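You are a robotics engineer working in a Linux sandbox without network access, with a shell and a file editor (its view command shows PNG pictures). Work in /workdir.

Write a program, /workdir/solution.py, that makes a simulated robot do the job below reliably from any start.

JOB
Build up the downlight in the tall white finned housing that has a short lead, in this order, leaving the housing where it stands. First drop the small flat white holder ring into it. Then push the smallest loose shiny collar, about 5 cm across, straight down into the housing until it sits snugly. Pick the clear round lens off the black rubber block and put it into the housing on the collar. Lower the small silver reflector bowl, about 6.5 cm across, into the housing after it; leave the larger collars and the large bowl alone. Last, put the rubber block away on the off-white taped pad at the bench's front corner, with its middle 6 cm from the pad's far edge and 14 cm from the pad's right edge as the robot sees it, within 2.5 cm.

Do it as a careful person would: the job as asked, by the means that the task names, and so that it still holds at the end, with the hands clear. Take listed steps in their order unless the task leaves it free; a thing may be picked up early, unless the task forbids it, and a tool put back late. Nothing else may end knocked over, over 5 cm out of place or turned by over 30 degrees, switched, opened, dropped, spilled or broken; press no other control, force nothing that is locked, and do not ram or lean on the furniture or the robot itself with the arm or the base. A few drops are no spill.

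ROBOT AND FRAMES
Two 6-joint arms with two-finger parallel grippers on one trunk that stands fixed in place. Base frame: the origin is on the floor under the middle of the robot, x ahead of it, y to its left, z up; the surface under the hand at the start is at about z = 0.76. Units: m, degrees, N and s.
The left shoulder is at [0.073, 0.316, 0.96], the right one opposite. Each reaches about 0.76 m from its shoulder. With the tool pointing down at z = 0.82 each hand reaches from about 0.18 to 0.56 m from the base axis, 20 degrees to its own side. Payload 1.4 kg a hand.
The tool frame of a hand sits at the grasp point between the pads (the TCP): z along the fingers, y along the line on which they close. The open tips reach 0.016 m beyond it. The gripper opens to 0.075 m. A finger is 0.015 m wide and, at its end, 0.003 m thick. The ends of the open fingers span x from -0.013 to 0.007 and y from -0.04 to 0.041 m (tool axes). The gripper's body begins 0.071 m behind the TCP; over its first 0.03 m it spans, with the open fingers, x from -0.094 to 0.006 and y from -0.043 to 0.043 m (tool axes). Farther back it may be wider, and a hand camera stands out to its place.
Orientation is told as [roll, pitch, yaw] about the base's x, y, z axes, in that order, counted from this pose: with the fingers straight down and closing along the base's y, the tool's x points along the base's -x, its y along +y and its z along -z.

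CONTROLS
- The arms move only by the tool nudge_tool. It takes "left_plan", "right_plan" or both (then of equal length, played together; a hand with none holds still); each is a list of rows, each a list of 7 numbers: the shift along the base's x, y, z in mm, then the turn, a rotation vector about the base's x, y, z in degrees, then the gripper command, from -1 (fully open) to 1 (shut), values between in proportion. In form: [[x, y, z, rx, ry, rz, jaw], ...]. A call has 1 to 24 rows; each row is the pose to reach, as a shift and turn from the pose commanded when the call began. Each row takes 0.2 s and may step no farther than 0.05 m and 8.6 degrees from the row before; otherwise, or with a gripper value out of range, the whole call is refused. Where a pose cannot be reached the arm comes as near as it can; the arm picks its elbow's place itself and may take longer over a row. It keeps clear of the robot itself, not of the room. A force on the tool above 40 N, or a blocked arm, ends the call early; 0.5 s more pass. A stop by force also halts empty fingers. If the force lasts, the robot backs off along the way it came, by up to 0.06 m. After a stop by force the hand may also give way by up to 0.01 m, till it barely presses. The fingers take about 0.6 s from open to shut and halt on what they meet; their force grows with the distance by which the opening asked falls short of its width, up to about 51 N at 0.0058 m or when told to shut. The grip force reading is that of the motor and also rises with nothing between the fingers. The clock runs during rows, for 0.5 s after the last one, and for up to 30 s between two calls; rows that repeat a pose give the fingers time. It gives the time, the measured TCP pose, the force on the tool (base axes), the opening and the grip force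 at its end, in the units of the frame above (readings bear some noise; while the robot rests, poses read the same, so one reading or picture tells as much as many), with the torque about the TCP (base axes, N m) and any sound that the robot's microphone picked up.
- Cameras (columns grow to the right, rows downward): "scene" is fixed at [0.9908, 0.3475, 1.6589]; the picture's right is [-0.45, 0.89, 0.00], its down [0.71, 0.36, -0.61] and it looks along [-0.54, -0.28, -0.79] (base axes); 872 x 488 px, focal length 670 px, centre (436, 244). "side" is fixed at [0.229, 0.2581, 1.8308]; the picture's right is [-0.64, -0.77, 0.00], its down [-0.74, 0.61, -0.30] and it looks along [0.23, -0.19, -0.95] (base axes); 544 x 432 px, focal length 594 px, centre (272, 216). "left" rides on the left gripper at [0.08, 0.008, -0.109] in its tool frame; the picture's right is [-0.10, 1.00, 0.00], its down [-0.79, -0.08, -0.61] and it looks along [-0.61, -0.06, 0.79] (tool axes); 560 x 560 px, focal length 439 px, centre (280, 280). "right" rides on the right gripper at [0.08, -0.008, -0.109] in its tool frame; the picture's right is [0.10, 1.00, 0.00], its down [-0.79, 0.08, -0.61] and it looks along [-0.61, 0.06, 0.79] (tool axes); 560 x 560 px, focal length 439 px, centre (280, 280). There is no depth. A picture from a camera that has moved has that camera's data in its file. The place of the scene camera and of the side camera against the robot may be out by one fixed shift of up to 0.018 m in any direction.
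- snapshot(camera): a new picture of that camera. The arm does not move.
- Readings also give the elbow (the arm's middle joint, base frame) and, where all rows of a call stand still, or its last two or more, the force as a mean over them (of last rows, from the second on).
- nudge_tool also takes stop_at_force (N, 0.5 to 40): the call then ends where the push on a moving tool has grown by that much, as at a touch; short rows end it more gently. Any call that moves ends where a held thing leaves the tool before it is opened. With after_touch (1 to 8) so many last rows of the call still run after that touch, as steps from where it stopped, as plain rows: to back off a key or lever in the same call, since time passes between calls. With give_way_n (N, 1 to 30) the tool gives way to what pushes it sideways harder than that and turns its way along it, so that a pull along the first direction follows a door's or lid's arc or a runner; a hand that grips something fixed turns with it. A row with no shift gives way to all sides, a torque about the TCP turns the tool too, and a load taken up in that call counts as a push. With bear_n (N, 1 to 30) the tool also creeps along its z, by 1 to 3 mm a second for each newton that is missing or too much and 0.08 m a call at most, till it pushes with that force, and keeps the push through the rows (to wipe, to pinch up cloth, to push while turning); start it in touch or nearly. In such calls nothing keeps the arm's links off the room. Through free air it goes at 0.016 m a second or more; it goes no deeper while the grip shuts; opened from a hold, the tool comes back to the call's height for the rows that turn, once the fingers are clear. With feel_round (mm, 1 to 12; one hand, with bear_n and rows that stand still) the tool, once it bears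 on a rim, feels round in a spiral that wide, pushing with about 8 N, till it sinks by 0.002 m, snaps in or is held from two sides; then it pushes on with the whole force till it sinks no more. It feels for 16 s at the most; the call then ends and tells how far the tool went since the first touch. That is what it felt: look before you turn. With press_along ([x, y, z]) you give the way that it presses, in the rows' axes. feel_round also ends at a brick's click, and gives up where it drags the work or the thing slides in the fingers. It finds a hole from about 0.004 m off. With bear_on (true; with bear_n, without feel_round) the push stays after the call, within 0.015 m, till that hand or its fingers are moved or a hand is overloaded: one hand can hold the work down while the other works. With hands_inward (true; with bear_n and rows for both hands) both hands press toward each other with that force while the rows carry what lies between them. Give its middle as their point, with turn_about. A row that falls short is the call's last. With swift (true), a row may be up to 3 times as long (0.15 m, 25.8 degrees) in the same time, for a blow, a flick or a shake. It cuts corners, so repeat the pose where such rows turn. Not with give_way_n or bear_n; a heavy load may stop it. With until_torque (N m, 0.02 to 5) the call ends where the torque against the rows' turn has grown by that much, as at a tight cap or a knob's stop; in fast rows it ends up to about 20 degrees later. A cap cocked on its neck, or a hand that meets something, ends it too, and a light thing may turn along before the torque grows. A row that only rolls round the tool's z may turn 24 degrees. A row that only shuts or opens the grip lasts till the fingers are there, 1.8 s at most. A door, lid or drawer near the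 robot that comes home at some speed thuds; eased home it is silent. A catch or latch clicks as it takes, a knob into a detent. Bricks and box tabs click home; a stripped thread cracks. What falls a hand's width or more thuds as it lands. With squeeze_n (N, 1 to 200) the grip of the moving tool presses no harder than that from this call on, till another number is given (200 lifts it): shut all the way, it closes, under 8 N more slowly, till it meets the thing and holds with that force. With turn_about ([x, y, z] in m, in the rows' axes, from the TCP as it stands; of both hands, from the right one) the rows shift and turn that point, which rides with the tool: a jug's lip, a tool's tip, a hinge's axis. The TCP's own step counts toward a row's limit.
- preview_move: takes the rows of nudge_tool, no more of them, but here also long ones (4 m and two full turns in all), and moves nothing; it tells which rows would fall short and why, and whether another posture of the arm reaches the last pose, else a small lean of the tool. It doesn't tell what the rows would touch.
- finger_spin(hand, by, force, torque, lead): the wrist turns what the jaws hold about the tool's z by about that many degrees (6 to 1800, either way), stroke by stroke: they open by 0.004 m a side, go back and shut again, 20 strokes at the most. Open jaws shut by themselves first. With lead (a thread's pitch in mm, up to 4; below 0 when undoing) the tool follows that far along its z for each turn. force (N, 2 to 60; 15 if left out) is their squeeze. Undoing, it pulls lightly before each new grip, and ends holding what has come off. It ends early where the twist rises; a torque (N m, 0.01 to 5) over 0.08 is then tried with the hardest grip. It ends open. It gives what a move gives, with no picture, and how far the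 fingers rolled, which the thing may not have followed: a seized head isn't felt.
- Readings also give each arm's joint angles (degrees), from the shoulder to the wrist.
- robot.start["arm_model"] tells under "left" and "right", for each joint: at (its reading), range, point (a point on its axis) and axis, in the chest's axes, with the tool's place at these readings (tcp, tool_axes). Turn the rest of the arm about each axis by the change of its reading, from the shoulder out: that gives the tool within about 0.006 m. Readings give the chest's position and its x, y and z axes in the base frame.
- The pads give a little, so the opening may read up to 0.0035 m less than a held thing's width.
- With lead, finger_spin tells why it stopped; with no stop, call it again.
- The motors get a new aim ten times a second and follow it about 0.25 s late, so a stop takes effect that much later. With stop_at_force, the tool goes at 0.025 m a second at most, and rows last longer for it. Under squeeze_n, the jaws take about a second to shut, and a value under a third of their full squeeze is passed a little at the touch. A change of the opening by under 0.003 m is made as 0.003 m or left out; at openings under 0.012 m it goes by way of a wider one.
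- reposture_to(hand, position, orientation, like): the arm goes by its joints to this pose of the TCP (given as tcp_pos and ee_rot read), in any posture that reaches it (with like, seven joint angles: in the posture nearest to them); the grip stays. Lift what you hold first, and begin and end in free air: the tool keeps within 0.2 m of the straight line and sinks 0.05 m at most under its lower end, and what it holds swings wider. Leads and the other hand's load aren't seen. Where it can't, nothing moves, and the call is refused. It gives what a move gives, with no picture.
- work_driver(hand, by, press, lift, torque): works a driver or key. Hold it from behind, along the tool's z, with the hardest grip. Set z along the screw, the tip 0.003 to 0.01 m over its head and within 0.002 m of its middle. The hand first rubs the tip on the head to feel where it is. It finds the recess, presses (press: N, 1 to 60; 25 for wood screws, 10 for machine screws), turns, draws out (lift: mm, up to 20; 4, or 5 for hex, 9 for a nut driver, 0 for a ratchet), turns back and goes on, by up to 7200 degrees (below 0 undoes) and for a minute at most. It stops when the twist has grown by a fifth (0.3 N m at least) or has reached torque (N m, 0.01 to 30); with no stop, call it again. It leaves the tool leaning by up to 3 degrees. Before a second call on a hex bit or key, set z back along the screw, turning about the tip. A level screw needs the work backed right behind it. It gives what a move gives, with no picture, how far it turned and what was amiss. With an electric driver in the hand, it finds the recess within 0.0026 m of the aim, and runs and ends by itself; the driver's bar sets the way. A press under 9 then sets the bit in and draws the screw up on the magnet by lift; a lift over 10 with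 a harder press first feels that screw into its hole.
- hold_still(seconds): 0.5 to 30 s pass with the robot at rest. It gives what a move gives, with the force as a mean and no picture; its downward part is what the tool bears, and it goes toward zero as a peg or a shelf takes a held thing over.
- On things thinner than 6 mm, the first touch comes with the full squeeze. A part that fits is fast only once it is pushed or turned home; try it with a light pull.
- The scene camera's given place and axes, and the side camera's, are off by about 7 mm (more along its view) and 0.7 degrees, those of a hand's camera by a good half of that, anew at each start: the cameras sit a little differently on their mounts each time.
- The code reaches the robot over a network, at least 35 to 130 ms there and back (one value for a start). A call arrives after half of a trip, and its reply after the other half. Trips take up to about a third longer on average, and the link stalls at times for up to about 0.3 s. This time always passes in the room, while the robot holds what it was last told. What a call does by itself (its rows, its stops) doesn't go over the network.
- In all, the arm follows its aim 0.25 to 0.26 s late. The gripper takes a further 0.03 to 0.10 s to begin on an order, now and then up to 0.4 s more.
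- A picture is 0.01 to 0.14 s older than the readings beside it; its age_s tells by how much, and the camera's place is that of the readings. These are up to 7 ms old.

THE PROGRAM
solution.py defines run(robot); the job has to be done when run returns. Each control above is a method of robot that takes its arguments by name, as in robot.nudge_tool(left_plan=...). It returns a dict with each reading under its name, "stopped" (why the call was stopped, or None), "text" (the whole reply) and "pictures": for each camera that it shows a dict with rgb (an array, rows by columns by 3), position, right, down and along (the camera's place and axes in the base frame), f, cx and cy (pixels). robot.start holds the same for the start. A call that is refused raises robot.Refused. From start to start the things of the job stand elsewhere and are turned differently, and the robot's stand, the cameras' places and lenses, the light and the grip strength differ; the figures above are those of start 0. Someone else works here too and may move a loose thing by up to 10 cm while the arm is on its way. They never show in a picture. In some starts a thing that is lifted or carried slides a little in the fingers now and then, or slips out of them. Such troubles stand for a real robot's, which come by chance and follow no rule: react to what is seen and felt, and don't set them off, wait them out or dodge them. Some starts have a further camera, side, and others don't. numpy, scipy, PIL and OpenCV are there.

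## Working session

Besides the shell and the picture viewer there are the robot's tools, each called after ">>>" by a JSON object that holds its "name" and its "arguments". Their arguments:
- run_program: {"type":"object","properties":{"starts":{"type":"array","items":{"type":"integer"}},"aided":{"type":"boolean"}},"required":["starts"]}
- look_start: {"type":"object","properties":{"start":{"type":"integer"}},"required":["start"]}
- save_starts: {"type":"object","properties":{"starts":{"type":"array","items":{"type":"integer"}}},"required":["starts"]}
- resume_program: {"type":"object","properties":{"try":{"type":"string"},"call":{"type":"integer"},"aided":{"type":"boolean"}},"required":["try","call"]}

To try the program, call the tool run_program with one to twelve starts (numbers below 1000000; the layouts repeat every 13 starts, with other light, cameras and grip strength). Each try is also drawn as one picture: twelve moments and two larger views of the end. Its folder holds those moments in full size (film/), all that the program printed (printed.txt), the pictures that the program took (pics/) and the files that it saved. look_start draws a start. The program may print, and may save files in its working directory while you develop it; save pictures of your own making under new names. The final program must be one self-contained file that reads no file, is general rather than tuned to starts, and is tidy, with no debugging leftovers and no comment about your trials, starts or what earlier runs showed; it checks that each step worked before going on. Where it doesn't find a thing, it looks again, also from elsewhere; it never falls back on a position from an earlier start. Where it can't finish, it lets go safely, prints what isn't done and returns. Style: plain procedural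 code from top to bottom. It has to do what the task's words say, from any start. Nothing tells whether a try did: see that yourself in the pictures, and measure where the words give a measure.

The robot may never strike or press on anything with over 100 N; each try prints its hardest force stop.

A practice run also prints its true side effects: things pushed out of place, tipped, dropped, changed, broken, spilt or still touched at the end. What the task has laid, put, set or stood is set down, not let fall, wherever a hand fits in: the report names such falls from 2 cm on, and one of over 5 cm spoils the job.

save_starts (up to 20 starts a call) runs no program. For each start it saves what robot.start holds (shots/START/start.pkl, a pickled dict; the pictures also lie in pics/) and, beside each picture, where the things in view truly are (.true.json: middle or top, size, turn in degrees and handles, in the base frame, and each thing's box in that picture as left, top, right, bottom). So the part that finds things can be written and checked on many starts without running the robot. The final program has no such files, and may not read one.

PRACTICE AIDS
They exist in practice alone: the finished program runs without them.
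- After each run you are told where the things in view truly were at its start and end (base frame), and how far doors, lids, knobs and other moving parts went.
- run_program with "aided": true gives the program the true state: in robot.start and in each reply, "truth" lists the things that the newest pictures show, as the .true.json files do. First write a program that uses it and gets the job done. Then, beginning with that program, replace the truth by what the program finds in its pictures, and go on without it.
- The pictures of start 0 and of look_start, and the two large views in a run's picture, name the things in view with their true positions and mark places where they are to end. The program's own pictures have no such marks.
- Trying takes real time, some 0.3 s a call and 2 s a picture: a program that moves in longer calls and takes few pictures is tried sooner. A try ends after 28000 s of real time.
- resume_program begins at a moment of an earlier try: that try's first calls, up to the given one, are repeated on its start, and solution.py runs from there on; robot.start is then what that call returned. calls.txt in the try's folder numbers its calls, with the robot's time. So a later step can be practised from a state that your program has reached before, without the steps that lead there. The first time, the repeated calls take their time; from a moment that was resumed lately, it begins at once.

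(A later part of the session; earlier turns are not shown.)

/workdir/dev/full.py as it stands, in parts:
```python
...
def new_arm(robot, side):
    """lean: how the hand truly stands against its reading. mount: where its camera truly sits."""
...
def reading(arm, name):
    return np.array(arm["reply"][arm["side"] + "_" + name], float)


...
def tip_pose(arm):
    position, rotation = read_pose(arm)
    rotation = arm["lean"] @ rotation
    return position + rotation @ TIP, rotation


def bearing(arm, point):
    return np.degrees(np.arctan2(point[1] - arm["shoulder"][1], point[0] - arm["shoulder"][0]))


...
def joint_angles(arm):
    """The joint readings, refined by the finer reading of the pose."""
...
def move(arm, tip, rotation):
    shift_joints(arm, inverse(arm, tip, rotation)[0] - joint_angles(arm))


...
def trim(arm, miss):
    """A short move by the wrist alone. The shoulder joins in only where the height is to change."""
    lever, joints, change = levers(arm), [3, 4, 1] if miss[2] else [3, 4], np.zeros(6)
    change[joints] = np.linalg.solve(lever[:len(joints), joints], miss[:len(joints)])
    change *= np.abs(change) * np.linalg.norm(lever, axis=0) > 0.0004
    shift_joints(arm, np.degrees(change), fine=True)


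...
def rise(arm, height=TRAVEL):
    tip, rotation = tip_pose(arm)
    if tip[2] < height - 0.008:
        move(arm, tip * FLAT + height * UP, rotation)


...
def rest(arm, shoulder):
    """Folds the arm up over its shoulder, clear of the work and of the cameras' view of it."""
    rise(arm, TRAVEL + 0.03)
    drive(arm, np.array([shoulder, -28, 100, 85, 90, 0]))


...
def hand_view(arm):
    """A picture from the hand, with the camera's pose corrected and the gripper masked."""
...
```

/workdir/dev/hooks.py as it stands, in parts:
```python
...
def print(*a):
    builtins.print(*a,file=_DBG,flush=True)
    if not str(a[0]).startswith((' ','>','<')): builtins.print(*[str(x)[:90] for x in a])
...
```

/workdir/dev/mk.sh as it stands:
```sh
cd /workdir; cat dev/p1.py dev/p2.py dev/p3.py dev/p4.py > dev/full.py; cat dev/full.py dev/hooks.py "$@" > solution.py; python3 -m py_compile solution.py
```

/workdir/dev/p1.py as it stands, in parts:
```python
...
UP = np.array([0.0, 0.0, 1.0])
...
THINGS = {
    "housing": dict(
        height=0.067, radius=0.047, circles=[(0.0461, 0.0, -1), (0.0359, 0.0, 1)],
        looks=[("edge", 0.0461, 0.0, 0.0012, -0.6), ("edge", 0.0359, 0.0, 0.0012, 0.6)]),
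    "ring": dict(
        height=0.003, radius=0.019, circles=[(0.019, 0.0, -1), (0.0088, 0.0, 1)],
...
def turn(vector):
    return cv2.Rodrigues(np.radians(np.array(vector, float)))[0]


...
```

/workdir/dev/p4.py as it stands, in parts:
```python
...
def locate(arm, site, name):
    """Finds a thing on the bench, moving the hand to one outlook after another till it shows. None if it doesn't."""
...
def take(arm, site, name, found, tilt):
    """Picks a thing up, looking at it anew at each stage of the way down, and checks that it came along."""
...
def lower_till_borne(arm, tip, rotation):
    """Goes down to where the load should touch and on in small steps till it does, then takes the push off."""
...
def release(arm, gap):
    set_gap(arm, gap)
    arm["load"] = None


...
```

```bash
cd /workdir; cat > dev/x4.py <<'E'

def _run(robot):
    left,right=new_arm(robot,'left'),new_arm(robot,'right'); left['inward']=-1
    site = dict(robot=robot, left=left, right=right, places={}, loose=["housing", "ring", "reflector", "lens", "collar"],
                hands={name: ["left"] for name in THINGS}, shifts={c: np.zeros(3) for c in ("scene", "side")})
    if tip_pose(right)[0][1] > -0.25: rest(right, joint_angles(right)[0])
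    arm=left; locate(left,site,'housing')
    global set_gap
    sg=set_gap; cfg={}
    def set_gap(arm,gap,**k):
        if 'squeeze_n' in k: k['squeeze_n']=cfg['n']
        sg(arm,gap,**k)
    def st():
        t=_R['T'].get('reflector',{}); return '%.1f/t%s/z%.0f'%(reading(arm,'finger_gap')*1e3,t.get('tilt'),(t['centre'][2]+.009-tip_pose(arm)[0][2])*1e3)
    for n,depth,out in ((15,.0075,0),(4,.0075,0),(200,.0075,0),(4,.011,0),(15,.011,0),(10,.006,1),(10,.011,1)):
        cfg['n']=n
        THINGS['reflector']['grip']=(depth,.07,0.,.054) if out else (depth,.02,.04,.0325)
        s=f'n{n} d{depth*1e3} out{out}: '
        try:
            f=locate(arm,site,'reflector')
            if not f: break
            _h=globals()['holds']; globals()['holds']=lambda a,n: True
            globals()['see_load']=lambda *a,**k: None
            take(arm,site,'reflector',f,23); s+=st()
            arm['reply']=robot.hold_still(seconds=15); hand_view(arm); s+=' wait '+st()
            rot=tip_pose(arm)[1]; top=arm['load']['origin']; off=arm['load']['offset']; b=turn([0,0,bearing(arm,top)])
            for name,tv in (('roll',[10,0,0]),('p+',[0,10,0]),('p-',[0,-10,0])):
                r=turn(b@tv)@rot
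                move(arm,top+.014*UP-r@off,r); trim(arm,top-.004*UP-r@off-tip_pose(arm)[0]); s+=f' |{name} '+st()
                move(arm,top+.014*UP-r@off,r); hand_view(arm); s+=' '+st()
                move(arm,top+.014*UP-rot@off,rot)
                if abs(reading(arm,'finger_gap')-THINGS['reflector']['grip'][2])<.0015: break
                lower_till_borne(arm,top-rot@off,rot); move(arm,top+.014*UP-rot@off,rot)
            move(arm,top+.003*UP-rot@off,rot)
        except (RuntimeError,robot.Refused) as e: s+=' X '+str(e)[:40]
        builtins.print(s); release(arm,THINGS['reflector']['grip'][1]); rise(arm)
E
sh dev/mk.sh dev/x4.py
```

```text
(no output)
```

>>> {"name": "run_program", "arguments": {"starts": [3], "aided": true}}

```text
start 3: the program crashed; ended at 296 s after 261 calls; force stops 1, the hardest at 334 N; side effects: reflector on the floor; reflector was dropped, not set down; picture: runs/027_start3/film.png
truly, at the start (base frame, m): holder ring middle [0.587, 0.343, 0.762], turned 147.0 degrees; downlight housing middle [0.467, 0.103, 0.794], turned -89.0 degrees; reflector collar middle [0.36, 0.04, 0.774], turned -90.0 degrees; first housing mouth top [0.467, 0.103, 0.775], turned -81.0 degrees; lens middle [0.34, 0.14, 0.785], turned -90.0 degrees; reflector middle [0.38, 0.24, 0.776], turned -90.0 degrees; rubber block middle [0.34, 0.14, 0.772], turned -90.0 degrees; taped work pad top [0.334, -0.182, 0.762], turned -90.0 degrees; right driver bit middle [0.325, -0.305, 0.917], turned to -0.0 degrees (shut 0.0, open 360.0); tape roll middle [0.449, -0.368, 0.786], turned -90.0 degrees; right torque collar middle [0.325, -0.305, 0.971], turned to 60.0 degrees (shut 0.0, open 200.0); right start lever middle [0.338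, -0.326, 1.057], turned to -0.0 degrees (shut 0.0, open 4.0); LED test bulb middle [0.367, -0.501, 0.69], turned 0.0 degrees; electric screwdriver middle [0.326, -0.305, 1.085], turned -60.0 degrees; rail light plug middle [0.504, -0.511, 0.701], turned 180.0 degrees; tissue paper middle [0.264, -0.215, 0.762], its own corners [[0.224, -0.196, 0.762], [0.245, -0.255, 0.762], [0.303, -0.233, 0.762], [0.282, -0.175, 0.762]], 100% lying open
truly, at the end (base frame, m): holder ring middle [0.587, 0.343, 0.762], turned 147.0 degrees; downlight housing middle [0.467, 0.103, 0.794], turned -89.0 degrees; reflector collar middle [0.36, 0.04, 0.774], turned -90.0 degrees; first housing mouth top [0.467, 0.103, 0.775], turned -81.0 degrees; lens middle [0.34, 0.14, 0.785], turned -90.0 degrees; reflector middle [1.926, 0.275, 0.016], turned 57.0 degrees; rubber block middle [0.34, 0.14, 0.772], turned -90.0 degrees; taped work pad top [0.334, -0.182, 0.762], turned -90.0 degrees; right driver bit middle [0.325, -0.305, 0.917], turned to -0.0 degrees (shut 0.0, open 360.0); tape roll middle [0.449, -0.368, 0.786], turned -90.0 degrees; right torque collar middle [0.325, -0.305, 0.971], turned to 60.0 degrees (shut 0.0, open 200.0); right start lever middle [0.338, -0.326, 1.057], turned to -0.0 degrees (shut 0.0, open 4.0); LED test bulb middle [0.367, -0.501, 0.69], turned 0.0 degrees; electric screwdriver middle [0.326, -0.305, 1.085], turned -60.0 degrees; rail light plug middle [0.504, -0.511, 0.701], turned 180.0 degrees; lead connector middle [0.382, 0.12, 0.763], turned -119.0 degrees
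truly, parts that move: right driver bit turns from 0 (shut) to 360 (open) degrees: -0 at the start, -0 to -0 on the way, -0 at the end; right torque collar turns from 0 (shut) to 200 (open) degrees: 60 at the start, 60 to 60 on the way, 60 at the end; right start lever turns from 0 (shut) to 4 (open) degrees: -0 at the start, -0 to -0 on the way, -0 at the end
n15 d7.5 out0: 33.0/t0/z2 wait 33.3/t0/z2 |roll 33.9/t10/z4 33.9/t10/z3 |p+ 33.9/t8/z6 33.9/t6/z4 |p- 34.2/t1/z-1 34.2/t1/z-3
n4 d7.5 out0: 33.3/t1/z2 wait 33.3/t1/z2 |roll 33.3/t9/z5 33.3/t9/z3 |p+ 33.3/t9/z6 33.3/t8/z5 |p- 33.3/t4/z1 33.3/t4/z-1
n200 d7.5 out0: 33.3/t0/z2 wait 33.3/t0/z2 |roll 33.3/t10/z6 33.3/t10/z4 |p+ 33.3/t9/z7 33.3/t8/z5 |p- 33.3/t5/z1 33.3/t5/z1
n4 d11.0 out0: 31.8/t1/z4 wait 32.7/t0/z4 |roll 32.4/t11/z8 32.4/t10/z6 X stopped (left hand): the force on the to
n15 d11.0 out0:  X it found no way there; nothing moved
calls 261 pics 68 real 271 s cpu 25
Traceback (most recent call last):
  File "solution.py", line 1132, in run
    try: _run(_Count(robot))
         ~~~~^^^^^^^^^^^^^^^
  File "solution.py", line 1171, in _run
    builtins.print(s); release(arm,THINGS['reflector']['grip'][1]); rise(arm)
                       ~~~~~~~^^^^^^^^^^^^^^^^^^^^^^^^^^^^^^^^^^^^
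  File "solution.py", line 1107, in release
    load=arm['load']; print('  release',load['name'],'top',load_top(arm)*1e3,'off',tip_pose(arm)[1]@load['offset']*1e3); _truth(arm,load['name']); _release(arm,gap); _truth(arm,load['name'])
                                        ~~~~^^^^^^^^
TypeError: 'NoneType' object is not subscriptable
```

```bash
cd /workdir; ls; ls dev; wc -l dev/p?.py; cat dev/p1.py dev/p2.py
```

```text
__pycache__
dev
mont.py
pics
runs
shots
solution.py
start0
tab.py
an4.py
an4b.py
an4c.py
an5.py
an6.py
ba.py
base.py
core.py
core_old.py
data.py
dbg.py
e1.py
e10.py
e11.py
e12.py
e13.py
e2.py
e3.py
e4.py
e5.py
e6.py
e7.py
e8.py
e9.py
ed.py
fing.py
full.py
hooks.py
kin.py
lg.py
meas.py
mk.sh
p1.py
p2.py
p2_v2.py
p3.py
p3_v1.py
p3_v2.py
p4.py
p4_v1.py
p4_v2.py
pairs.py
rect.py
rz.py
show.py
t1.py
t2.py
t3.py
t4.py
t5.py
tips.py
tr.sh
view.py
vis.py
x1.py
x2.py
x3.py
x4.py
  129 dev/p1.py
  193 dev/p2.py
  275 dev/p3.py
  452 dev/p4.py
 1049 total
"""Builds up the downlight (ring, collar, lens, reflector) and puts the rubber block away on the pad.

The fixed cameras propose where things are; the hand's camera confirms and measures them by fitting their outlines.
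A thing's place is the middle of its top. The hand's place is the point between the ends of its fingers.
"""
import cv2
import numpy as np
from scipy.ndimage import map_coordinates, maximum_filter
from scipy.spatial.transform import Rotation

BENCH = 0.76
TRAVEL = BENCH + 0.115
UP = np.array([0.0, 0.0, 1.0])
FLAT = np.array([1.0, 1.0, 0.0])

# The arm. A rotation is counted from "fingers down, closing along y", like the robot's own readings.
TOOL_DOWN = np.diag([-1.0, 1.0, -1.0])
JOINTS = [0, 1, 3, 4, 5, 6]
TIP = np.array([-0.005, 0.0, -0.016])
FULL_GAP = 0.075
# For each joint: degrees by which it trails its aim, degrees lost when a short move reverses, and N m per degree.
LAG = np.array([0.24, 0.9, 0.33, 0.38, 0.42, 0.28])
PLAY = np.array([0.0, 0.0, 0.0, 0.2, 0.65, 0.0])
STIFFNESS = np.array([1.4, 1.4, 1.4, 0.175, 0.175, 0.175])
REACH = 0.665
# Sections through a finger, in tool axes: z, x of its sloping edge, thickness.
FINGER = np.array([(0.016, 0.001, 0.0025), (-0.006, -0.021, 0.007), (-0.024, -0.039, 0.015), (-0.052, -0.075, 0.029)])

# The things. circles: radius, height from the top, and whether the picture gets lighter outward (1), darker (-1) or either (0).
# solid: heights and radii of a body that hides parts of the circles.
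# looks: weighted cues for the coarse search, each on a band of some radius, height and width.
# grip: depth of the fingertips under the top, opening to go in with, opening to ask for, opening when it holds.
# loosen: the opening that lets it go inside the housing.
# seat: how far under the housing's rim the top of the part comes to lie.
THINGS = {
    "housing": dict(
        height=0.067, radius=0.047, circles=[(0.0461, 0.0, -1), (0.0359, 0.0, 1)],
        looks=[("edge", 0.0461, 0.0, 0.0012, -0.6), ("edge", 0.0359, 0.0, 0.0012, 0.6)]),
    "ring": dict(
        height=0.003, radius=0.019, circles=[(0.019, 0.0, -1), (0.0088, 0.0, 1)],
        looks=[("edge", 0.019, 0.0, 0.0009, -0.65), ("edge", 0.0088, 0.0, 0.0009, 0.4), ("busy", 0.03, 0.0, 0.003, -0.4)],
        grip=(0.0045, 0.052, 0.0, 0.0365), loosen=0.041, seat=0.049),
    "collar": dict(
        height=0.028, radius=0.0265, circles=[(0.0249, -0.0134, 1), (0.0077, 0.0, 0)],
        solid=[(-0.0134, 0.019), (0.0, 0.0105)],
        looks=[("edge", 0.0245, -0.0134, 0.0009, 0.3), ("edge", 0.0077, 0.0, 0.0009, 0.3),
               ("edge", 0.0275, -0.0134, 0.0009, -0.18), ("busy", 0.016, -0.0134, 0.005, 0.68),
               ("busy", 0.038, -0.0134, 0.003, -0.36)],
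        grip=(0.019, 0.066, 0.0, 0.051), loosen=0.0552, seat=0.024),
    "lens": dict(
        height=0.003, radius=0.0225, circles=[(0.0212, 0.0, 1), (0.0224, -0.0004, -1), (0.0224, -0.0019, -1)],
        solid=[(-0.0004, 0.0222)],
        looks=[("edge", 0.0228, 0.0, 0.0009, -1.15), ("busy", 0.008, 0.0, 0.005, -0.25), ("busy", 0.034, 0.0, 0.003, -0.14)],
        grip=(0.004, 0.058, 0.0, 0.0435), loosen=0.0475, seat=0.021),
    "reflector": dict(
        height=0.025, radius=0.035, circles=[(0.0345, -0.0221, 0), (0.0213, 0.0, 0)],
        solid=[(-0.022, 0.0318), (-0.01, 0.029), (0.0, 0.024)],
        looks=[("edge", 0.0345, -0.0221, 0.0009, -0.26), ("edge", 0.0213, 0.0, 0.0009, 0.6),
               ("edge", 0.031, -0.0221, 0.0009, 0.48), ("busy", 0.046, -0.0221, 0.003, -0.14)],
        grip=(0.0075, 0.02, 0.04, 0.0332), loosen=0.02, seat=0.009),
    "block": dict(
        height=0.024, radius=0.034,
        looks=[("dark", 0.008, -0.012, 0.007, 1.3), ("dark", 0.056, -0.012, 0.005, -1.3),
               ("busy", 0.06, -0.012, 0.005, -0.7)],
        grip=(0.013, 0.06, 0.0, 0.029)),
}
PARTS = ["ring", "collar", "lens", "reflector"]
BLOCK = np.array([0.06, 0.03, 0.024])
MOUTH = 0.0358
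PAD = np.array([0.26, 0.31])
PAD_TOP = BENCH + 0.002
FROM_PAD_EDGES = np.array([-0.06, 0.14, 0.0])

TRIES = 6
PUSHES = (5, 11, 17)
WORK_AREA = np.array([0.17, -0.42]), np.array([0.8, 0.7])
# Where the hand looks next when a thing isn't found: bearing from its shoulder toward the other arm, and distance.
OUTLOOKS = [None, (-15, 0.5), (15, 0.55), (35, 0.55), (30, 0.38), (-5, 0.38), (-40, 0.45), (0, 0.66), (25, 0.66)]


# ---------------------------------------------------------------- geometry

def turn(vector):
    return cv2.Rodrigues(np.radians(np.array(vector, float)))[0]


def turn_between(a, b):
    return Rotation.from_matrix(b @ a.T).as_rotvec(degrees=True)


def turn_onto(a, b):
    """The shortest turn from one direction to another."""
    axis = np.cross(a, b)
    return axis / (np.linalg.norm(axis) + 1e-12) * np.degrees(np.arctan2(np.linalg.norm(axis), a @ b))


def attitude(yaw, tilt):
    """The hand turned by yaw, its fingers pointing outward by tilt."""
    return turn([0, 0, yaw]) @ turn([0, -tilt, 0])


def level_distance(a, b):
    return float(np.hypot(a[0] - b[0], a[1] - b[1]))


def ring_of(count):
    angles = np.arange(count) * 2 * np.pi / count
    return np.stack([np.cos(angles), np.sin(angles), 0 * angles], 1)


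def box(*sides):
    return np.stack(np.meshgrid(*sides), -1).reshape(-1, 3)


def finger_corners(sections, gap, side):
    return np.array([(x, side * (gap / 2 + y), z) for z, sloping, thick in sections
                     for x in (sloping, 0.007) for y in (0, thick)])


def hand_points(gap, rotation):
    """Points on the fingers, the gripper's body and the camera, measured from the fingertips."""
    depths = np.arange(0.016, -0.052, -0.001)
    sections = np.stack([np.interp(-depths, -FINGER[:, 0], column) for column in FINGER.T], 1)
    body = box(np.linspace(-0.094, 0.01, 6), np.linspace(-0.075, 0.075, 9), [-0.068])
    camera = box(np.linspace(0.055, 0.11, 4), np.linspace(-0.035, 0.035, 5), [-0.093, -0.125])
    points = np.vstack([finger_corners(sections, gap, -1), finger_corners(sections, gap, 1), body, camera])
    return (points @ TOOL_DOWN - TIP) @ rotation.T


# ---------------------------------------------------------------- the arms

def new_arm(robot, side):
    """lean: how the hand truly stands against its reading. mount: where its camera truly sits."""
    arm = dict(robot=robot, side=side, model=robot.start["arm_model"][side], reply=robot.start,
               chest=np.array(robot.start["chest position"]), lean=np.eye(3), mount=np.zeros(3), calibrated=False,
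               lag=np.array([LAG, LAG]), way=np.zeros(6), load=None)
    view, (position, rotation) = as_view(robot.start["pictures"][side]), read_pose(arm)
    arm.update(shoulder=arm["chest"] + arm["model"]["point"][0], aim=joint_angles(arm),
               camera=(view["axes"] @ (position - view["position"]), view["axes"] @ rotation))
    return arm


def reading(arm, name):
    return np.array(arm["reply"][arm["side"] + "_" + name], float)


def read_pose(arm):
    return reading(arm, "tcp_pos"), Rotation.from_euler("xyz", reading(arm, "ee_rot"), degrees=True).as_matrix()


def tip_pose(arm):
    position, rotation = read_pose(arm)
    rotation = arm["lean"] @ rotation
    return position + rotation @ TIP, rotation


def bearing(arm, point):
    return np.degrees(np.arctan2(point[1] - arm["shoulder"][1], point[0] - arm["shoulder"][0]))


def forward(arm, angles):
    """The TCP's position and rotation at these joint angles, and the Jacobian."""
    model = arm["model"]
    rotation, shift, axes, points = np.eye(3), arm["chest"], [], []
    for angle, j in zip(angles, JOINTS):
        axis, point = np.array(model["axis"][j]) / np.linalg.norm(model["axis"][j]), np.array(model["point"][j])
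        axes.append(rotation @ axis)
        points.append(rotation @ point + shift)
        rotation = rotation @ turn(axis * (angle - model["at"][j]))
        shift = points[-1] - rotation @ point
    position = rotation @ model["tcp"] + shift
    jacobian = np.vstack([np.cross(axes, position - np.array(points)).T, np.array(axes).T])
    return position, rotation @ np.array(model["tool_axes"]).T @ TOOL_DOWN, jacobian


def inverse(arm, tip, rotation):
    """The joint angles that come nearest to a pose of the fingertips, and whether they reach it."""
    position, rotation = tip - rotation @ TIP, arm["lean"].T @ rotation
    limits = np.array(arm["model"]["range"])[JOINTS] + [2.0, -2.0]
    limits[2, 0] = 24.0
    angles = np.array([bearing(arm, tip) * (1 if arm["side"] == "right" else -1), 40, 70, 50, 90, 0])
    for _ in range(30):
        at, facing, jacobian = forward(arm, angles)
        error = np.r_[position - at, 0.05 * np.radians(turn_between(facing, rotation))]
        jacobian[3:] *= 0.05
        free = np.ones(6, bool)
        for _ in range(2):
            step = np.zeros(6)
            step[free] = np.degrees(np.linalg.lstsq(jacobian[:, free], error, rcond=1e-4)[0])
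            free &= ~((angles <= limits[:, 0]) & (step < 0) | (angles >= limits[:, 1]) & (step > 0))
        if np.abs(step).max() < 0.002:
            break
        angles = np.clip(angles + step * min(1.0, 25 / np.abs(step).max()), *limits.T)
    return angles, np.linalg.norm(error) < 5e-5


def joint_angles(arm):
    """The joint readings, refined by the finer reading of the pose."""
    rounded = reading(arm, "joint angles")[JOINTS]
    at, facing, jacobian = forward(arm, rounded)
    position, rotation = read_pose(arm)
    error = np.r_[(position - at) / 1e-4, np.radians(turn_between(facing, rotation)) / 6e-4]
    jacobian = np.radians(jacobian) / np.repeat([1e-4, 6e-4], 3)[:, None]
    return rounded + np.linalg.solve(jacobian.T @ jacobian + np.eye(6) / 0.04 ** 2, jacobian.T @ error)


def drive(arm, aim):
    """Sets the joints' aims. A move that is stopped, by a knock or by a thing slipping out, raises RuntimeError."""
    position, rotation, _ = forward(arm, aim)
    arm["reply"] = arm["robot"].reposture_to(
        hand=arm["side"], position=position.tolist(), like=np.insert(aim, 2, 0.0).tolist(),
        orientation=Rotation.from_matrix(rotation).as_euler("xyz", degrees=True).tolist())
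    arm["aim"] = joint_angles(arm) if arm["reply"]["stopped"] else aim
    if arm["reply"]["stopped"]:
        raise RuntimeError(arm["reply"]["stopped"])


def shift_joints(arm, change, fine=False):
    """Turns the joints, aiming each beyond its goal by the lag that its friction has shown so far.

    In a fine move the wrist's joints, which follow closely, just have their aims shifted.
    """
    angles = joint_angles(arm)
    way = np.sign(change) * (np.abs(change) > 0.03)
    entry = (way > 0).astype(int), np.arange(6)
    scale = np.array([1, level_distance(forward(arm, angles + change)[0], arm["shoulder"]) / 0.5, 1, 1, 1, 1])
    aim = np.where(fine & (PLAY > 0), arm["aim"] + change + PLAY * (way - arm["way"]) / 2,
                   angles + change + way * arm["lag"][entry] * scale)
    drive(arm, np.where(way == 0, arm["aim"], aim))
    shown = (arm["aim"] - joint_angles(arm)) * way / scale
    moved = ((joint_angles(arm) - angles) * way > 0.3) & (shown < LAG + 0.55)
    arm["lag"][entry] += 0.25 * moved * (np.maximum(shown, 0) - arm["lag"][entry])
    arm["way"] = np.where(way == 0, arm["way"], way)


def move(arm, tip, rotation):
    shift_joints(arm, inverse(arm, tip, rotation)[0] - joint_angles(arm))


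def relax(arm):
    """Takes off any push by aiming the joints at where they are."""
    drive(arm, joint_angles(arm))
    arm["way"] = np.zeros(6)


def levers(arm):
    """How far the fingertips go for a radian of each joint."""
    position, _, jacobian = forward(arm, joint_angles(arm))
    return jacobian[:3] + np.cross(jacobian[3:].T, tip_pose(arm)[0] - position).T


def trim(arm, miss):
    """A short move by the wrist alone. The shoulder joins in only where the height is to change."""
    lever, joints, change = levers(arm), [3, 4, 1] if miss[2] else [3, 4], np.zeros(6)
    change[joints] = np.linalg.solve(lever[:len(joints), joints], miss[:len(joints)])
    change *= np.abs(change) * np.linalg.norm(lever, axis=0) > 0.0004
    shift_joints(arm, np.degrees(change), fine=True)


def settle(arm, tip, within, tries=4):
    """Trims the fingertips' place. Returns how far they stay above it, as they do when something bears them."""
    for _ in range(tries):
        miss = tip - tip_pose(arm)[0]
        miss[2] *= abs(miss[2]) > 0.002
        if np.linalg.norm(miss) < within:
            break
        trim(arm, miss)
    return tip_pose(arm)[0][2] - tip[2]


def push_down(arm, force):
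    """Aims the soft joints so that their torques add up to a push straight down at the fingertips."""
    torques = -force * levers(arm)[2]
    drive(arm, joint_angles(arm) + torques / STIFFNESS + np.sign(torques) * np.minimum(LAG, np.abs(torques)))


def rise(arm, height=TRAVEL):
    tip, rotation = tip_pose(arm)
    if tip[2] < height - 0.008:
        move(arm, tip * FLAT + height * UP, rotation)


def travel(arm, tip, rotation):
    """Goes to a pose by way of a height that clears everything on the bench."""
    rise(arm)
    start, facing = tip_pose(arm)
    end, swing = tip * FLAT + max(tip[2], TRAVEL) * UP, turn_between(facing, rotation)
    legs = int(max(np.linalg.norm(end - start) / (0.08 if arm["load"] else 0.16), np.linalg.norm(swing) / 60)) + 1
    for share in np.arange(1, legs + 1) / legs:
        move(arm, start + share * (end - start), turn(share * swing) @ facing)
    if tip[2] < TRAVEL:
        move(arm, tip, rotation)


def rest(arm, shoulder):
    """Folds the arm up over its shoulder, clear of the work and of the cameras' view of it."""
    rise(arm, TRAVEL + 0.03)
    drive(arm, np.array([shoulder, -28, 100, 85, 90, 0]))


def set_gap(arm, gap, **options):
    jaw = float(np.clip(1 - 2 * gap / FULL_GAP, -1, 1))
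    arm["reply"] = arm["robot"].nudge_tool(**{arm["side"] + "_plan": [[0] * 6 + [jaw]] * 4}, **options)


def least_tilt(arm, point, least=23):
    """How far the fingers must point outward to work at a point. At 23 degrees their wedge stands symmetric."""
    yaw = bearing(arm, point)
    beyond = point + turn([0, 0, yaw]) @ [0.004, 0, 0.04]
    return next((tilt for tilt in range(least, 48, 2) if inverse(arm, beyond, attitude(yaw, tilt))[1]), 48)


def look_at(arm, point, into=False):
    """Brings a point into the hand camera's view; into rolls the camera round to look straight down a bore."""
    roll, sight = (108, [0.001, 0.067, -0.073]) if into else (0, [0.03, 0.0, -0.15])
    for tilt in range(12 if into else 0, 50, 3):
        rotation = attitude(bearing(arm, point), tilt) @ turn([0, 0, roll])
        if inverse(arm, point - rotation @ sight, rotation)[1]:
            break
    travel(arm, point - rotation @ sight, rotation)
```

```bash
cd /workdir; cat dev/p3.py
```

```text
# ---------------------------------------------------------------- pictures

def as_view(picture):
    grey = cv2.GaussianBlur(np.asarray(picture["rgb"], np.float32).mean(2), (0, 0), 0.8)
    return dict(grey=grey, slopes=np.gradient(grey)[::-1], free=np.ones(grey.shape, np.uint8), f=picture["f"],
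                centre=np.array([picture["cx"], picture["cy"]]) - 0.5, position=np.array(picture["position"], float),
                axes=np.array([picture["right"], picture["down"], picture["along"]], float))


def project(view, points):
    local = (points - view["position"]) @ view["axes"].T
    return view["centre"] + view["f"] * local[..., :2] / np.maximum(local[..., 2:], 1e-3)


def sample(image, pixels):
    return map_coordinates(image, [pixels[..., 1], pixels[..., 0]], order=1, mode="constant")


def cover(view, points, margin=5):
    """Marks the part of the picture that the hull of the points takes up as hidden."""
    hull = cv2.convexHull(np.clip(project(view, points), -3000, 3000).astype(np.int32))
    cv2.fillConvexPoly(view["free"], hull, 0)
    cv2.polylines(view["free"], [hull], True, 0, 2 * margin)


def hide(view, name, top):
    """Returns the view without what the thing takes up in it."""
    view, thing = dict(view, free=view["free"].copy()), THINGS[name]
    cover(view, np.vstack([top + (thing["radius"] + 0.0015) * ring_of(16) - drop * UP for drop in (0, thing["height"])]), 2)
    return view


def hand_view(arm):
    """A picture from the hand, with the camera's pose corrected and the gripper masked."""
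    view = as_view(arm["robot"].snapshot(camera=arm["side"])["pictures"][arm["side"]])
    position, rotation = view["position"] + view["axes"].T @ arm["camera"][0], view["axes"].T @ arm["camera"][1]
    tool = arm["lean"] @ rotation @ TOOL_DOWN
    view["position"] = position + arm["lean"] @ (view["position"] - position) + tool @ arm["mount"]
    view["axes"] = view["axes"] @ arm["lean"].T
    view.update(tcp=position, tool=tool, gap=float(reading(arm, "finger_gap")))
    for side in (-1, 1):
        for k in range(len(FINGER) - 1):
            cover(view, position + finger_corners(FINGER[k:k + 2], view["gap"], side) @ tool.T)
    cover(view, position + box([-0.094, 0.007], [-0.07, 0.07], [-0.052, -0.1]) @ tool.T)
    return view


def normals(view, points, tangents, outward):
    pixels = project(view, points)
    along = project(view, points + 1e-4 * tangents) - pixels
    across = np.stack([along[:, 1], -along[:, 0]], 1) / (np.linalg.norm(along, axis=1)[:, None] + 1e-12)
    side = np.sum(across * (project(view, points + 1e-4 * outward) - pixels), 1)
    return pixels, across * np.sign(side)[:, None]


def nearest_edges(view, pixels, across, polarity, reach):
    """Looks along each normal for the nearest edge that runs the right way. Returns the edges and their strength."""
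    offsets = np.arange(-reach - 0.25, reach + 0.3, 0.25)
    places = pixels[:, None] + offsets[:, None] * across[:, None]
    x, y = (sample(slope, places) for slope in view["slopes"])
    slope, skew = x * across[:, :1] + y * across[:, 1:], np.abs(x * across[:, 1:] - y * across[:, :1])
    slope = np.where(polarity[:, None] == 0, np.abs(slope), slope * polarity[:, None])
    before, peak, after = slope[:, :-2], slope[:, 1:-1], slope[:, 2:]
    strength = peak * (peak >= before) * (peak > after) * (skew[:, 1:-1] < 0.4 * peak)
    best = np.arange(len(pixels)), np.argmax(np.sqrt(np.clip(strength, 0, 12)) * np.exp(-(offsets[1:-1] / reach) ** 2), 1)
    fine = 0.5 * (before - after)[best] / np.minimum((before - 2 * peak + after)[best], -1e-6)
    return pixels + (offsets[1:-1][best[1]] + 0.25 * np.clip(fine, -1, 1))[:, None] * across, strength[best]


def fit_edges(view, outline, guess, spread, reaches, slack=1.0):
    """Fits outline(values) -> (points, tangents, outward, polarity, visible) to the picture's edges.

    Returns the values and the share of the visible outline that lies on an edge.
    """
    values = np.array(guess, float)
    for reach in reaches:
        points, tangents, outward, polarity, visible = outline(values)
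        pixels, across = normals(view, points, tangents, outward)
        seen = visible & (sample(view["free"], pixels) > 0)
        edges, strength = nearest_edges(view, pixels, across, polarity, reach)
        weight, scale = seen * np.clip(strength / 4 - 0.25, 0, 1), max(0.35, reach / 5)
        slopes = np.array([np.sum((project(view, outline(values + 0.01 * step)[0]) - pixels) * across, 1)
                           for step in np.diag(spread)]).T / 0.01
        miss, change = np.sum((pixels - edges) * across, 1), np.zeros(len(values))
        for _ in range(5):
            robust = weight / (1 + ((miss + slopes @ change) / scale) ** 2) / (3 * scale) ** 2
            change = np.linalg.solve(slopes.T @ (slopes * robust[:, None]) + np.eye(len(values)),
                                     -slopes.T @ (robust * miss) - (values - guess) / spread)
        values = values + spread * change
    good = seen & (strength > 2) & (np.abs(miss + slopes @ change) < slack)
    return values, good.sum() / max(seen.sum(), 0.4 * visible.sum(), 1)


def best_fit(view, outline, starts, shifts, spread):
    """Tries each start of an outline at every shift, and fits the few that match the picture's edges best."""
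    x, y = view["slopes"]
    steep = np.hypot(x, y) + 1e-3
    strong, disc = np.clip(steep / 3 - 0.33, 0, 1) * view["free"], cv2.getStructuringElement(cv2.MORPH_ELLIPSE, (5, 5))
    facing = np.array([cv2.dilate(strong * np.clip(((x * a + y * b) / steep - 0.87) / 0.1, 0, 1), disc)
                       for a, b, _ in ring_of(16).tolist()])
    matches = []
    for start in starts:
        points, tangents, outward, polarity, visible = outline(start)
        keep = np.flatnonzero(visible)[::2]
        across = normals(view, points, tangents, outward)[1][keep] * np.where(polarity[keep] < 0, -1, 1)[:, None]
        way = np.round(np.arctan2(across[:, 1], across[:, 0]) * 8 / np.pi).astype(int) % 16
        pixels = np.clip(np.round(project(view, points[keep] + shifts[:, None])), 0, np.array(x.shape[::-1]) - 1).astype(int)
        scores = np.maximum(*(facing[k, pixels[..., 1], pixels[..., 0]]
                              for k in (way, (way + 8 * (polarity[keep] == 0)) % 16))).mean(1)
        matches += [(scores[k], np.r_[start[:3] + shifts[k], start[3:]]) for k in np.argsort(-scores)[:3]]
    starts = [start for _, start in sorted(matches, key=lambda match: -match[0])[:5]]
    return max((fit_edges(view, outline, start, spread, (5, 4, 3, 2, 2)) for start in starts), key=lambda fit: fit[1])


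def calibrate_mount(arm, view):
    """Finds where the hand's camera sits from the outline of the open fingers."""
    rows = []
    for side in (-1, 1):
        corners = np.array([(-0.019, 0, -0.004), (0.001, 0, 0.016), (0.007, 0, 0.016), (0.007, 0.0025, 0.016),
                            (0.007, 0.0066, -0.004)])
        corners = (corners + [0, view["gap"] / 2, 0]) * [1, side, 1]
        outward = [(0, -side, 0), (0, -side, 0), (0, 0, 1), (0, side, 0)]
        for a, b, out, count in zip(corners, corners[1:], outward, (14, 4, 4, 14)):
            rows += [(a + (b - a) * (k + 0.5) / count, (b - a) / np.linalg.norm(b - a), out) for k in range(count)]
    points, tangents, outward = (np.array(column) @ view["tool"].T for column in zip(*rows))
    ones = np.ones(len(points))

    def outline(shift):
        return view["tcp"] + points + shift, tangents, outward, ones, ones > 0

    view = dict(view, free=np.ones_like(view["free"]))
    side = np.arange(-12, 13) * 0.001
    shift, quality = best_fit(view, outline, [np.zeros(3)], box(side, side, side[::3]) @ view["axes"], np.full(3, 0.01))
    if quality > 0.6:
        arm["mount"] = arm["mount"] - view["tool"].T @ shift
    return quality > 0.6


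def round_outline(view, name):
    """The circles of a round thing as a function of (place, tilt about x and y, unused yaw)."""
    thing, spokes = THINGS[name], ring_of(72)
    local = np.vstack([radius * spokes + height * UP for radius, height, _ in thing["circles"]])
    outward = np.vstack([spokes] * len(thing["circles"]))
    tangents = np.cross(UP, outward)
    polarity = np.repeat([circle[2] for circle in thing["circles"]], len(spokes))

    def outline(values):
        rotation = turn([values[3], values[4], 0])
        points = values[:3] + local @ rotation.T
        rays, visible = (view["position"] - points) @ rotation, np.ones(len(local), bool)
        for height, radius in thing.get("solid", []):
            passing = local + rays * ((height - local[:, 2]) / rays[:, 2])[:, None]
            visible &= (height <= local[:, 2]) | (np.hypot(*passing.T[:2]) > radius + 0.001)
        return points, tangents @ rotation.T, outward @ rotation.T, polarity, visible

    return outline


def block_outline(view):
    """The silhouette of the block as a function of (place, tilt about x and y, yaw)."""
    rows = []
    for along, first, second in (np.roll(np.eye(3), k, 0) for k in range(3)):
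        for a, b in ((first, second), (first, -second), (-first, second), (-first, -second)):
            rows += [((a + b + share * along) * (BLOCK - 0.001) / 2 - BLOCK * UP / 2, along, a, b)
                     for share in np.linspace(-0.85, 0.85, int(along @ BLOCK / 0.0025))]
    columns = [np.array(column) for column in zip(*rows)]

    def outline(values):
        rotation = turn([values[3], values[4], 0]) @ turn([0, 0, values[5]])
        local, tangents, a, b = (column @ rotation.T for column in columns)
        rays = view["position"] - values[:3] - local
        return values[:3] + local, tangents, a + b, np.ones(len(a)), np.sum(rays * a, 1) * np.sum(rays * b, 1) < 0

    return outline


def outline_of(view, name):
    return block_outline(view) if name == "block" else round_outline(view, name)


def as_found(values, quality):
    """A fitted thing: its place, its tilt, its yaw and how much of its outline fits."""
    return dict(top=values[:3], tilt=np.r_[values[3:5], 0], yaw=values[5], quality=quality)


def measure_standing(view, name, guess, span, depth=0.016, tilt=3.0):
    """Fits a thing that stands about level, within span of a guess along the bench and depth along the line of sight."""
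    sight = guess - view["position"]
    pitch = 3.5 * np.linalg.norm(sight) / view["f"]
    side = np.arange(-round(span / pitch), round(span / pitch) + 1) * pitch
    along = np.arange(-round(depth / 0.008), round(depth / 0.008) + 1) * 0.008
    shifts = box(side, side, along) @ np.vstack([np.eye(3)[:2], sight / np.linalg.norm(sight)])
    starts = [np.r_[guess, 0, 0, yaw] for yaw in (range(-90, 90, 6) if name == "block" else [0])]
    spread = np.array([0.02, 0.02, max(depth, 0.0003), tilt, tilt, 10])
    return as_found(*best_fit(view, outline_of(view, name), starts, shifts, spread))


def measure_held(view, name, guess, axis, enough):
    """Fits a thing in the fingers. Unless enough of it fits as before, it has slid along the pads or swung between them."""
    closing, outline = view["tool"][:, 1], outline_of(view, name)
    yaw = np.degrees(np.arctan2(-closing[0], closing[1]))
    sight = (view["position"] - guess) / np.linalg.norm(view["position"] - guess)
    axes = [turn(swing * closing) @ axis for swing in range(-28, 29, 4)]
    before, *starts = (np.r_[guess, turn_onto(UP, a)[:2], yaw] for a in [axis] + [a for a in axes if a @ sight > 0.25])
    quality = fit_edges(view, outline, before, np.array([1e-4, 1e-4, 1e-4, 0.2, 0.2, 3]), (2, 2), 1.5)[1]
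    if quality > enough or not starts:
        return as_found(before, quality)
    side = np.arange(-9, 10) * 0.001
    shifts = box(side, [0], side) @ view["tool"].T
    return as_found(*best_fit(view, outline, starts, shifts, np.array([0.002, 0.002, 0.002, 3, 3, 3])))


def top_view(view, image, low, size, height, cell):
    """The picture as seen from straight above, for things at the given height."""
    x, y = np.mgrid[:size[0], :size[1]] * cell
    pixels = project(view, np.stack([x + low[0], y + low[1], np.full(x.shape, height)], -1)).astype(np.float32)
    return cv2.remap(image, pixels[..., 0], pixels[..., 1], cv2.INTER_LINEAR)


def search(view, name, top, low, high, cell=0.0015):
    """Places between two corners where the picture looks like the thing, as (score, place), the best first."""
    size, layers, total = tuple(int(n) for n in (np.subtract(high, low) / cell)), {}, 0
    fineness = cell * view["f"] / (view["position"][2] - top)
    grey = cv2.GaussianBlur(view["grey"], (0, 0), max(0.1, 0.3 * fineness))
    for cue, radius, height, width, weight in THINGS[name]["looks"]:
        if height not in layers:
            light = cv2.GaussianBlur(np.log(top_view(view, grey, low, size, top + height, cell) + 15), (0, 0), 0.6)
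            free = cv2.erode(top_view(view, view["free"], low, size, top + height, cell), np.ones((5, 5)))
            dark = np.minimum((cv2.morphologyEx(light, cv2.MORPH_CLOSE, np.ones((47, 47))) - light) / 0.4, 1)
            layers[height] = dark, np.array(np.gradient(light)), free.astype(np.float32)
        dark, slopes, free = layers[height]
        half = int((radius + 3 * width) / cell) + 2
        spokes = np.mgrid[-half:half + 1, -half:half + 1].astype(np.float32)
        length = np.maximum(np.hypot(*spokes), 1e-3)
        band = np.exp(-0.5 * ((length * cell - radius) / width) ** 2)
        band /= band.sum()
        steep = np.hypot(*slopes)
        pairs = dict(edge=zip(slopes / np.maximum(steep, 0.05), band * spokes / length),
                     busy=[(np.minimum(steep / 0.08, 1), band)], dark=[(dark, band)])[cue]
        share = cv2.filter2D(free, -1, band, borderType=cv2.BORDER_CONSTANT)
        value = sum(cv2.filter2D(image * free, -1, kernel, borderType=cv2.BORDER_CONSTANT) for image, kernel in pairs)
        total = total + np.where(share > 0.35, weight * value / np.maximum(share, 0.7 if cue == "edge" else 0.1), -9)
    peaks = np.argwhere((total == maximum_filter(total, 25)) & (total > 0.45))
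    return sorted(((float(total[tuple(peak)]), np.r_[low + peak * cell, top]) for peak in peaks), key=lambda p: -p[0])


def pad_goal(view):
    """Where the block belongs as this picture has it, from the pad's far and right edges; None if they don't show."""
    low, size, cell = np.array([0.05, -0.65]), (190, 250), 0.004
    free = top_view(view, view["free"], low, size, PAD_TOP, cell).astype(np.float32)
    light = np.log(top_view(view, view["grey"], low, size, PAD_TOP, cell) + 15)
    light = np.clip(light - np.median(light[free > 0]), -0.1, 0.5) * free
    grid, matches = np.moveaxis(np.mgrid[-60:61, -60:61] * cell, 0, -1), []
    for yaw in range(-30, 31, 5):
        beyond = (np.abs(grid @ turn([0, 0, yaw])[:2, :2]) - PAD / 2).max(-1)
        inner, outer = (beyond < 0) & (beyond > -0.04), (beyond > 0) & (beyond < 0.03)
        score = cv2.filter2D(light, -1, (inner / inner.sum() - outer / outer.sum()).astype(np.float32))
        matches.append((score.max(), *(low + cell * np.array(np.unravel_index(score.argmax(), size))), yaw))
    score, *guess = max(matches)
    shares = np.linspace(-0.9, 0.9, 50)[:, None]
    outward = np.repeat([[1.0, 0, 0], [0, -1.0, 0], [0, 1.0, 0]], len(shares), 0)
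    tangents = np.cross(UP, outward)
    unit = outward + np.vstack([shares] * 3) * tangents

    def outline(values):
        rotation = turn([0, 0, values[2]])
        points = np.r_[values[:2], PAD_TOP] + unit * np.r_[PAD[0], values[3], 0] / 2 @ rotation.T
        return points, tangents @ rotation.T, outward @ rotation.T, -np.ones(len(unit)), np.ones(len(unit), bool)

    values, quality = fit_edges(view, outline, np.r_[guess, PAD[1]], np.array([0.02, 0.02, 5, 0.015]), (8, 6, 4, 3, 2), 1.5)
    if score < 0.12 or quality < 0.45:
        return None
    return np.r_[values[:2], PAD_TOP] + turn([0, 0, values[2]]) @ ([PAD[0] / 2, -values[3] / 2, 0] + FROM_PAD_EDGES)
```

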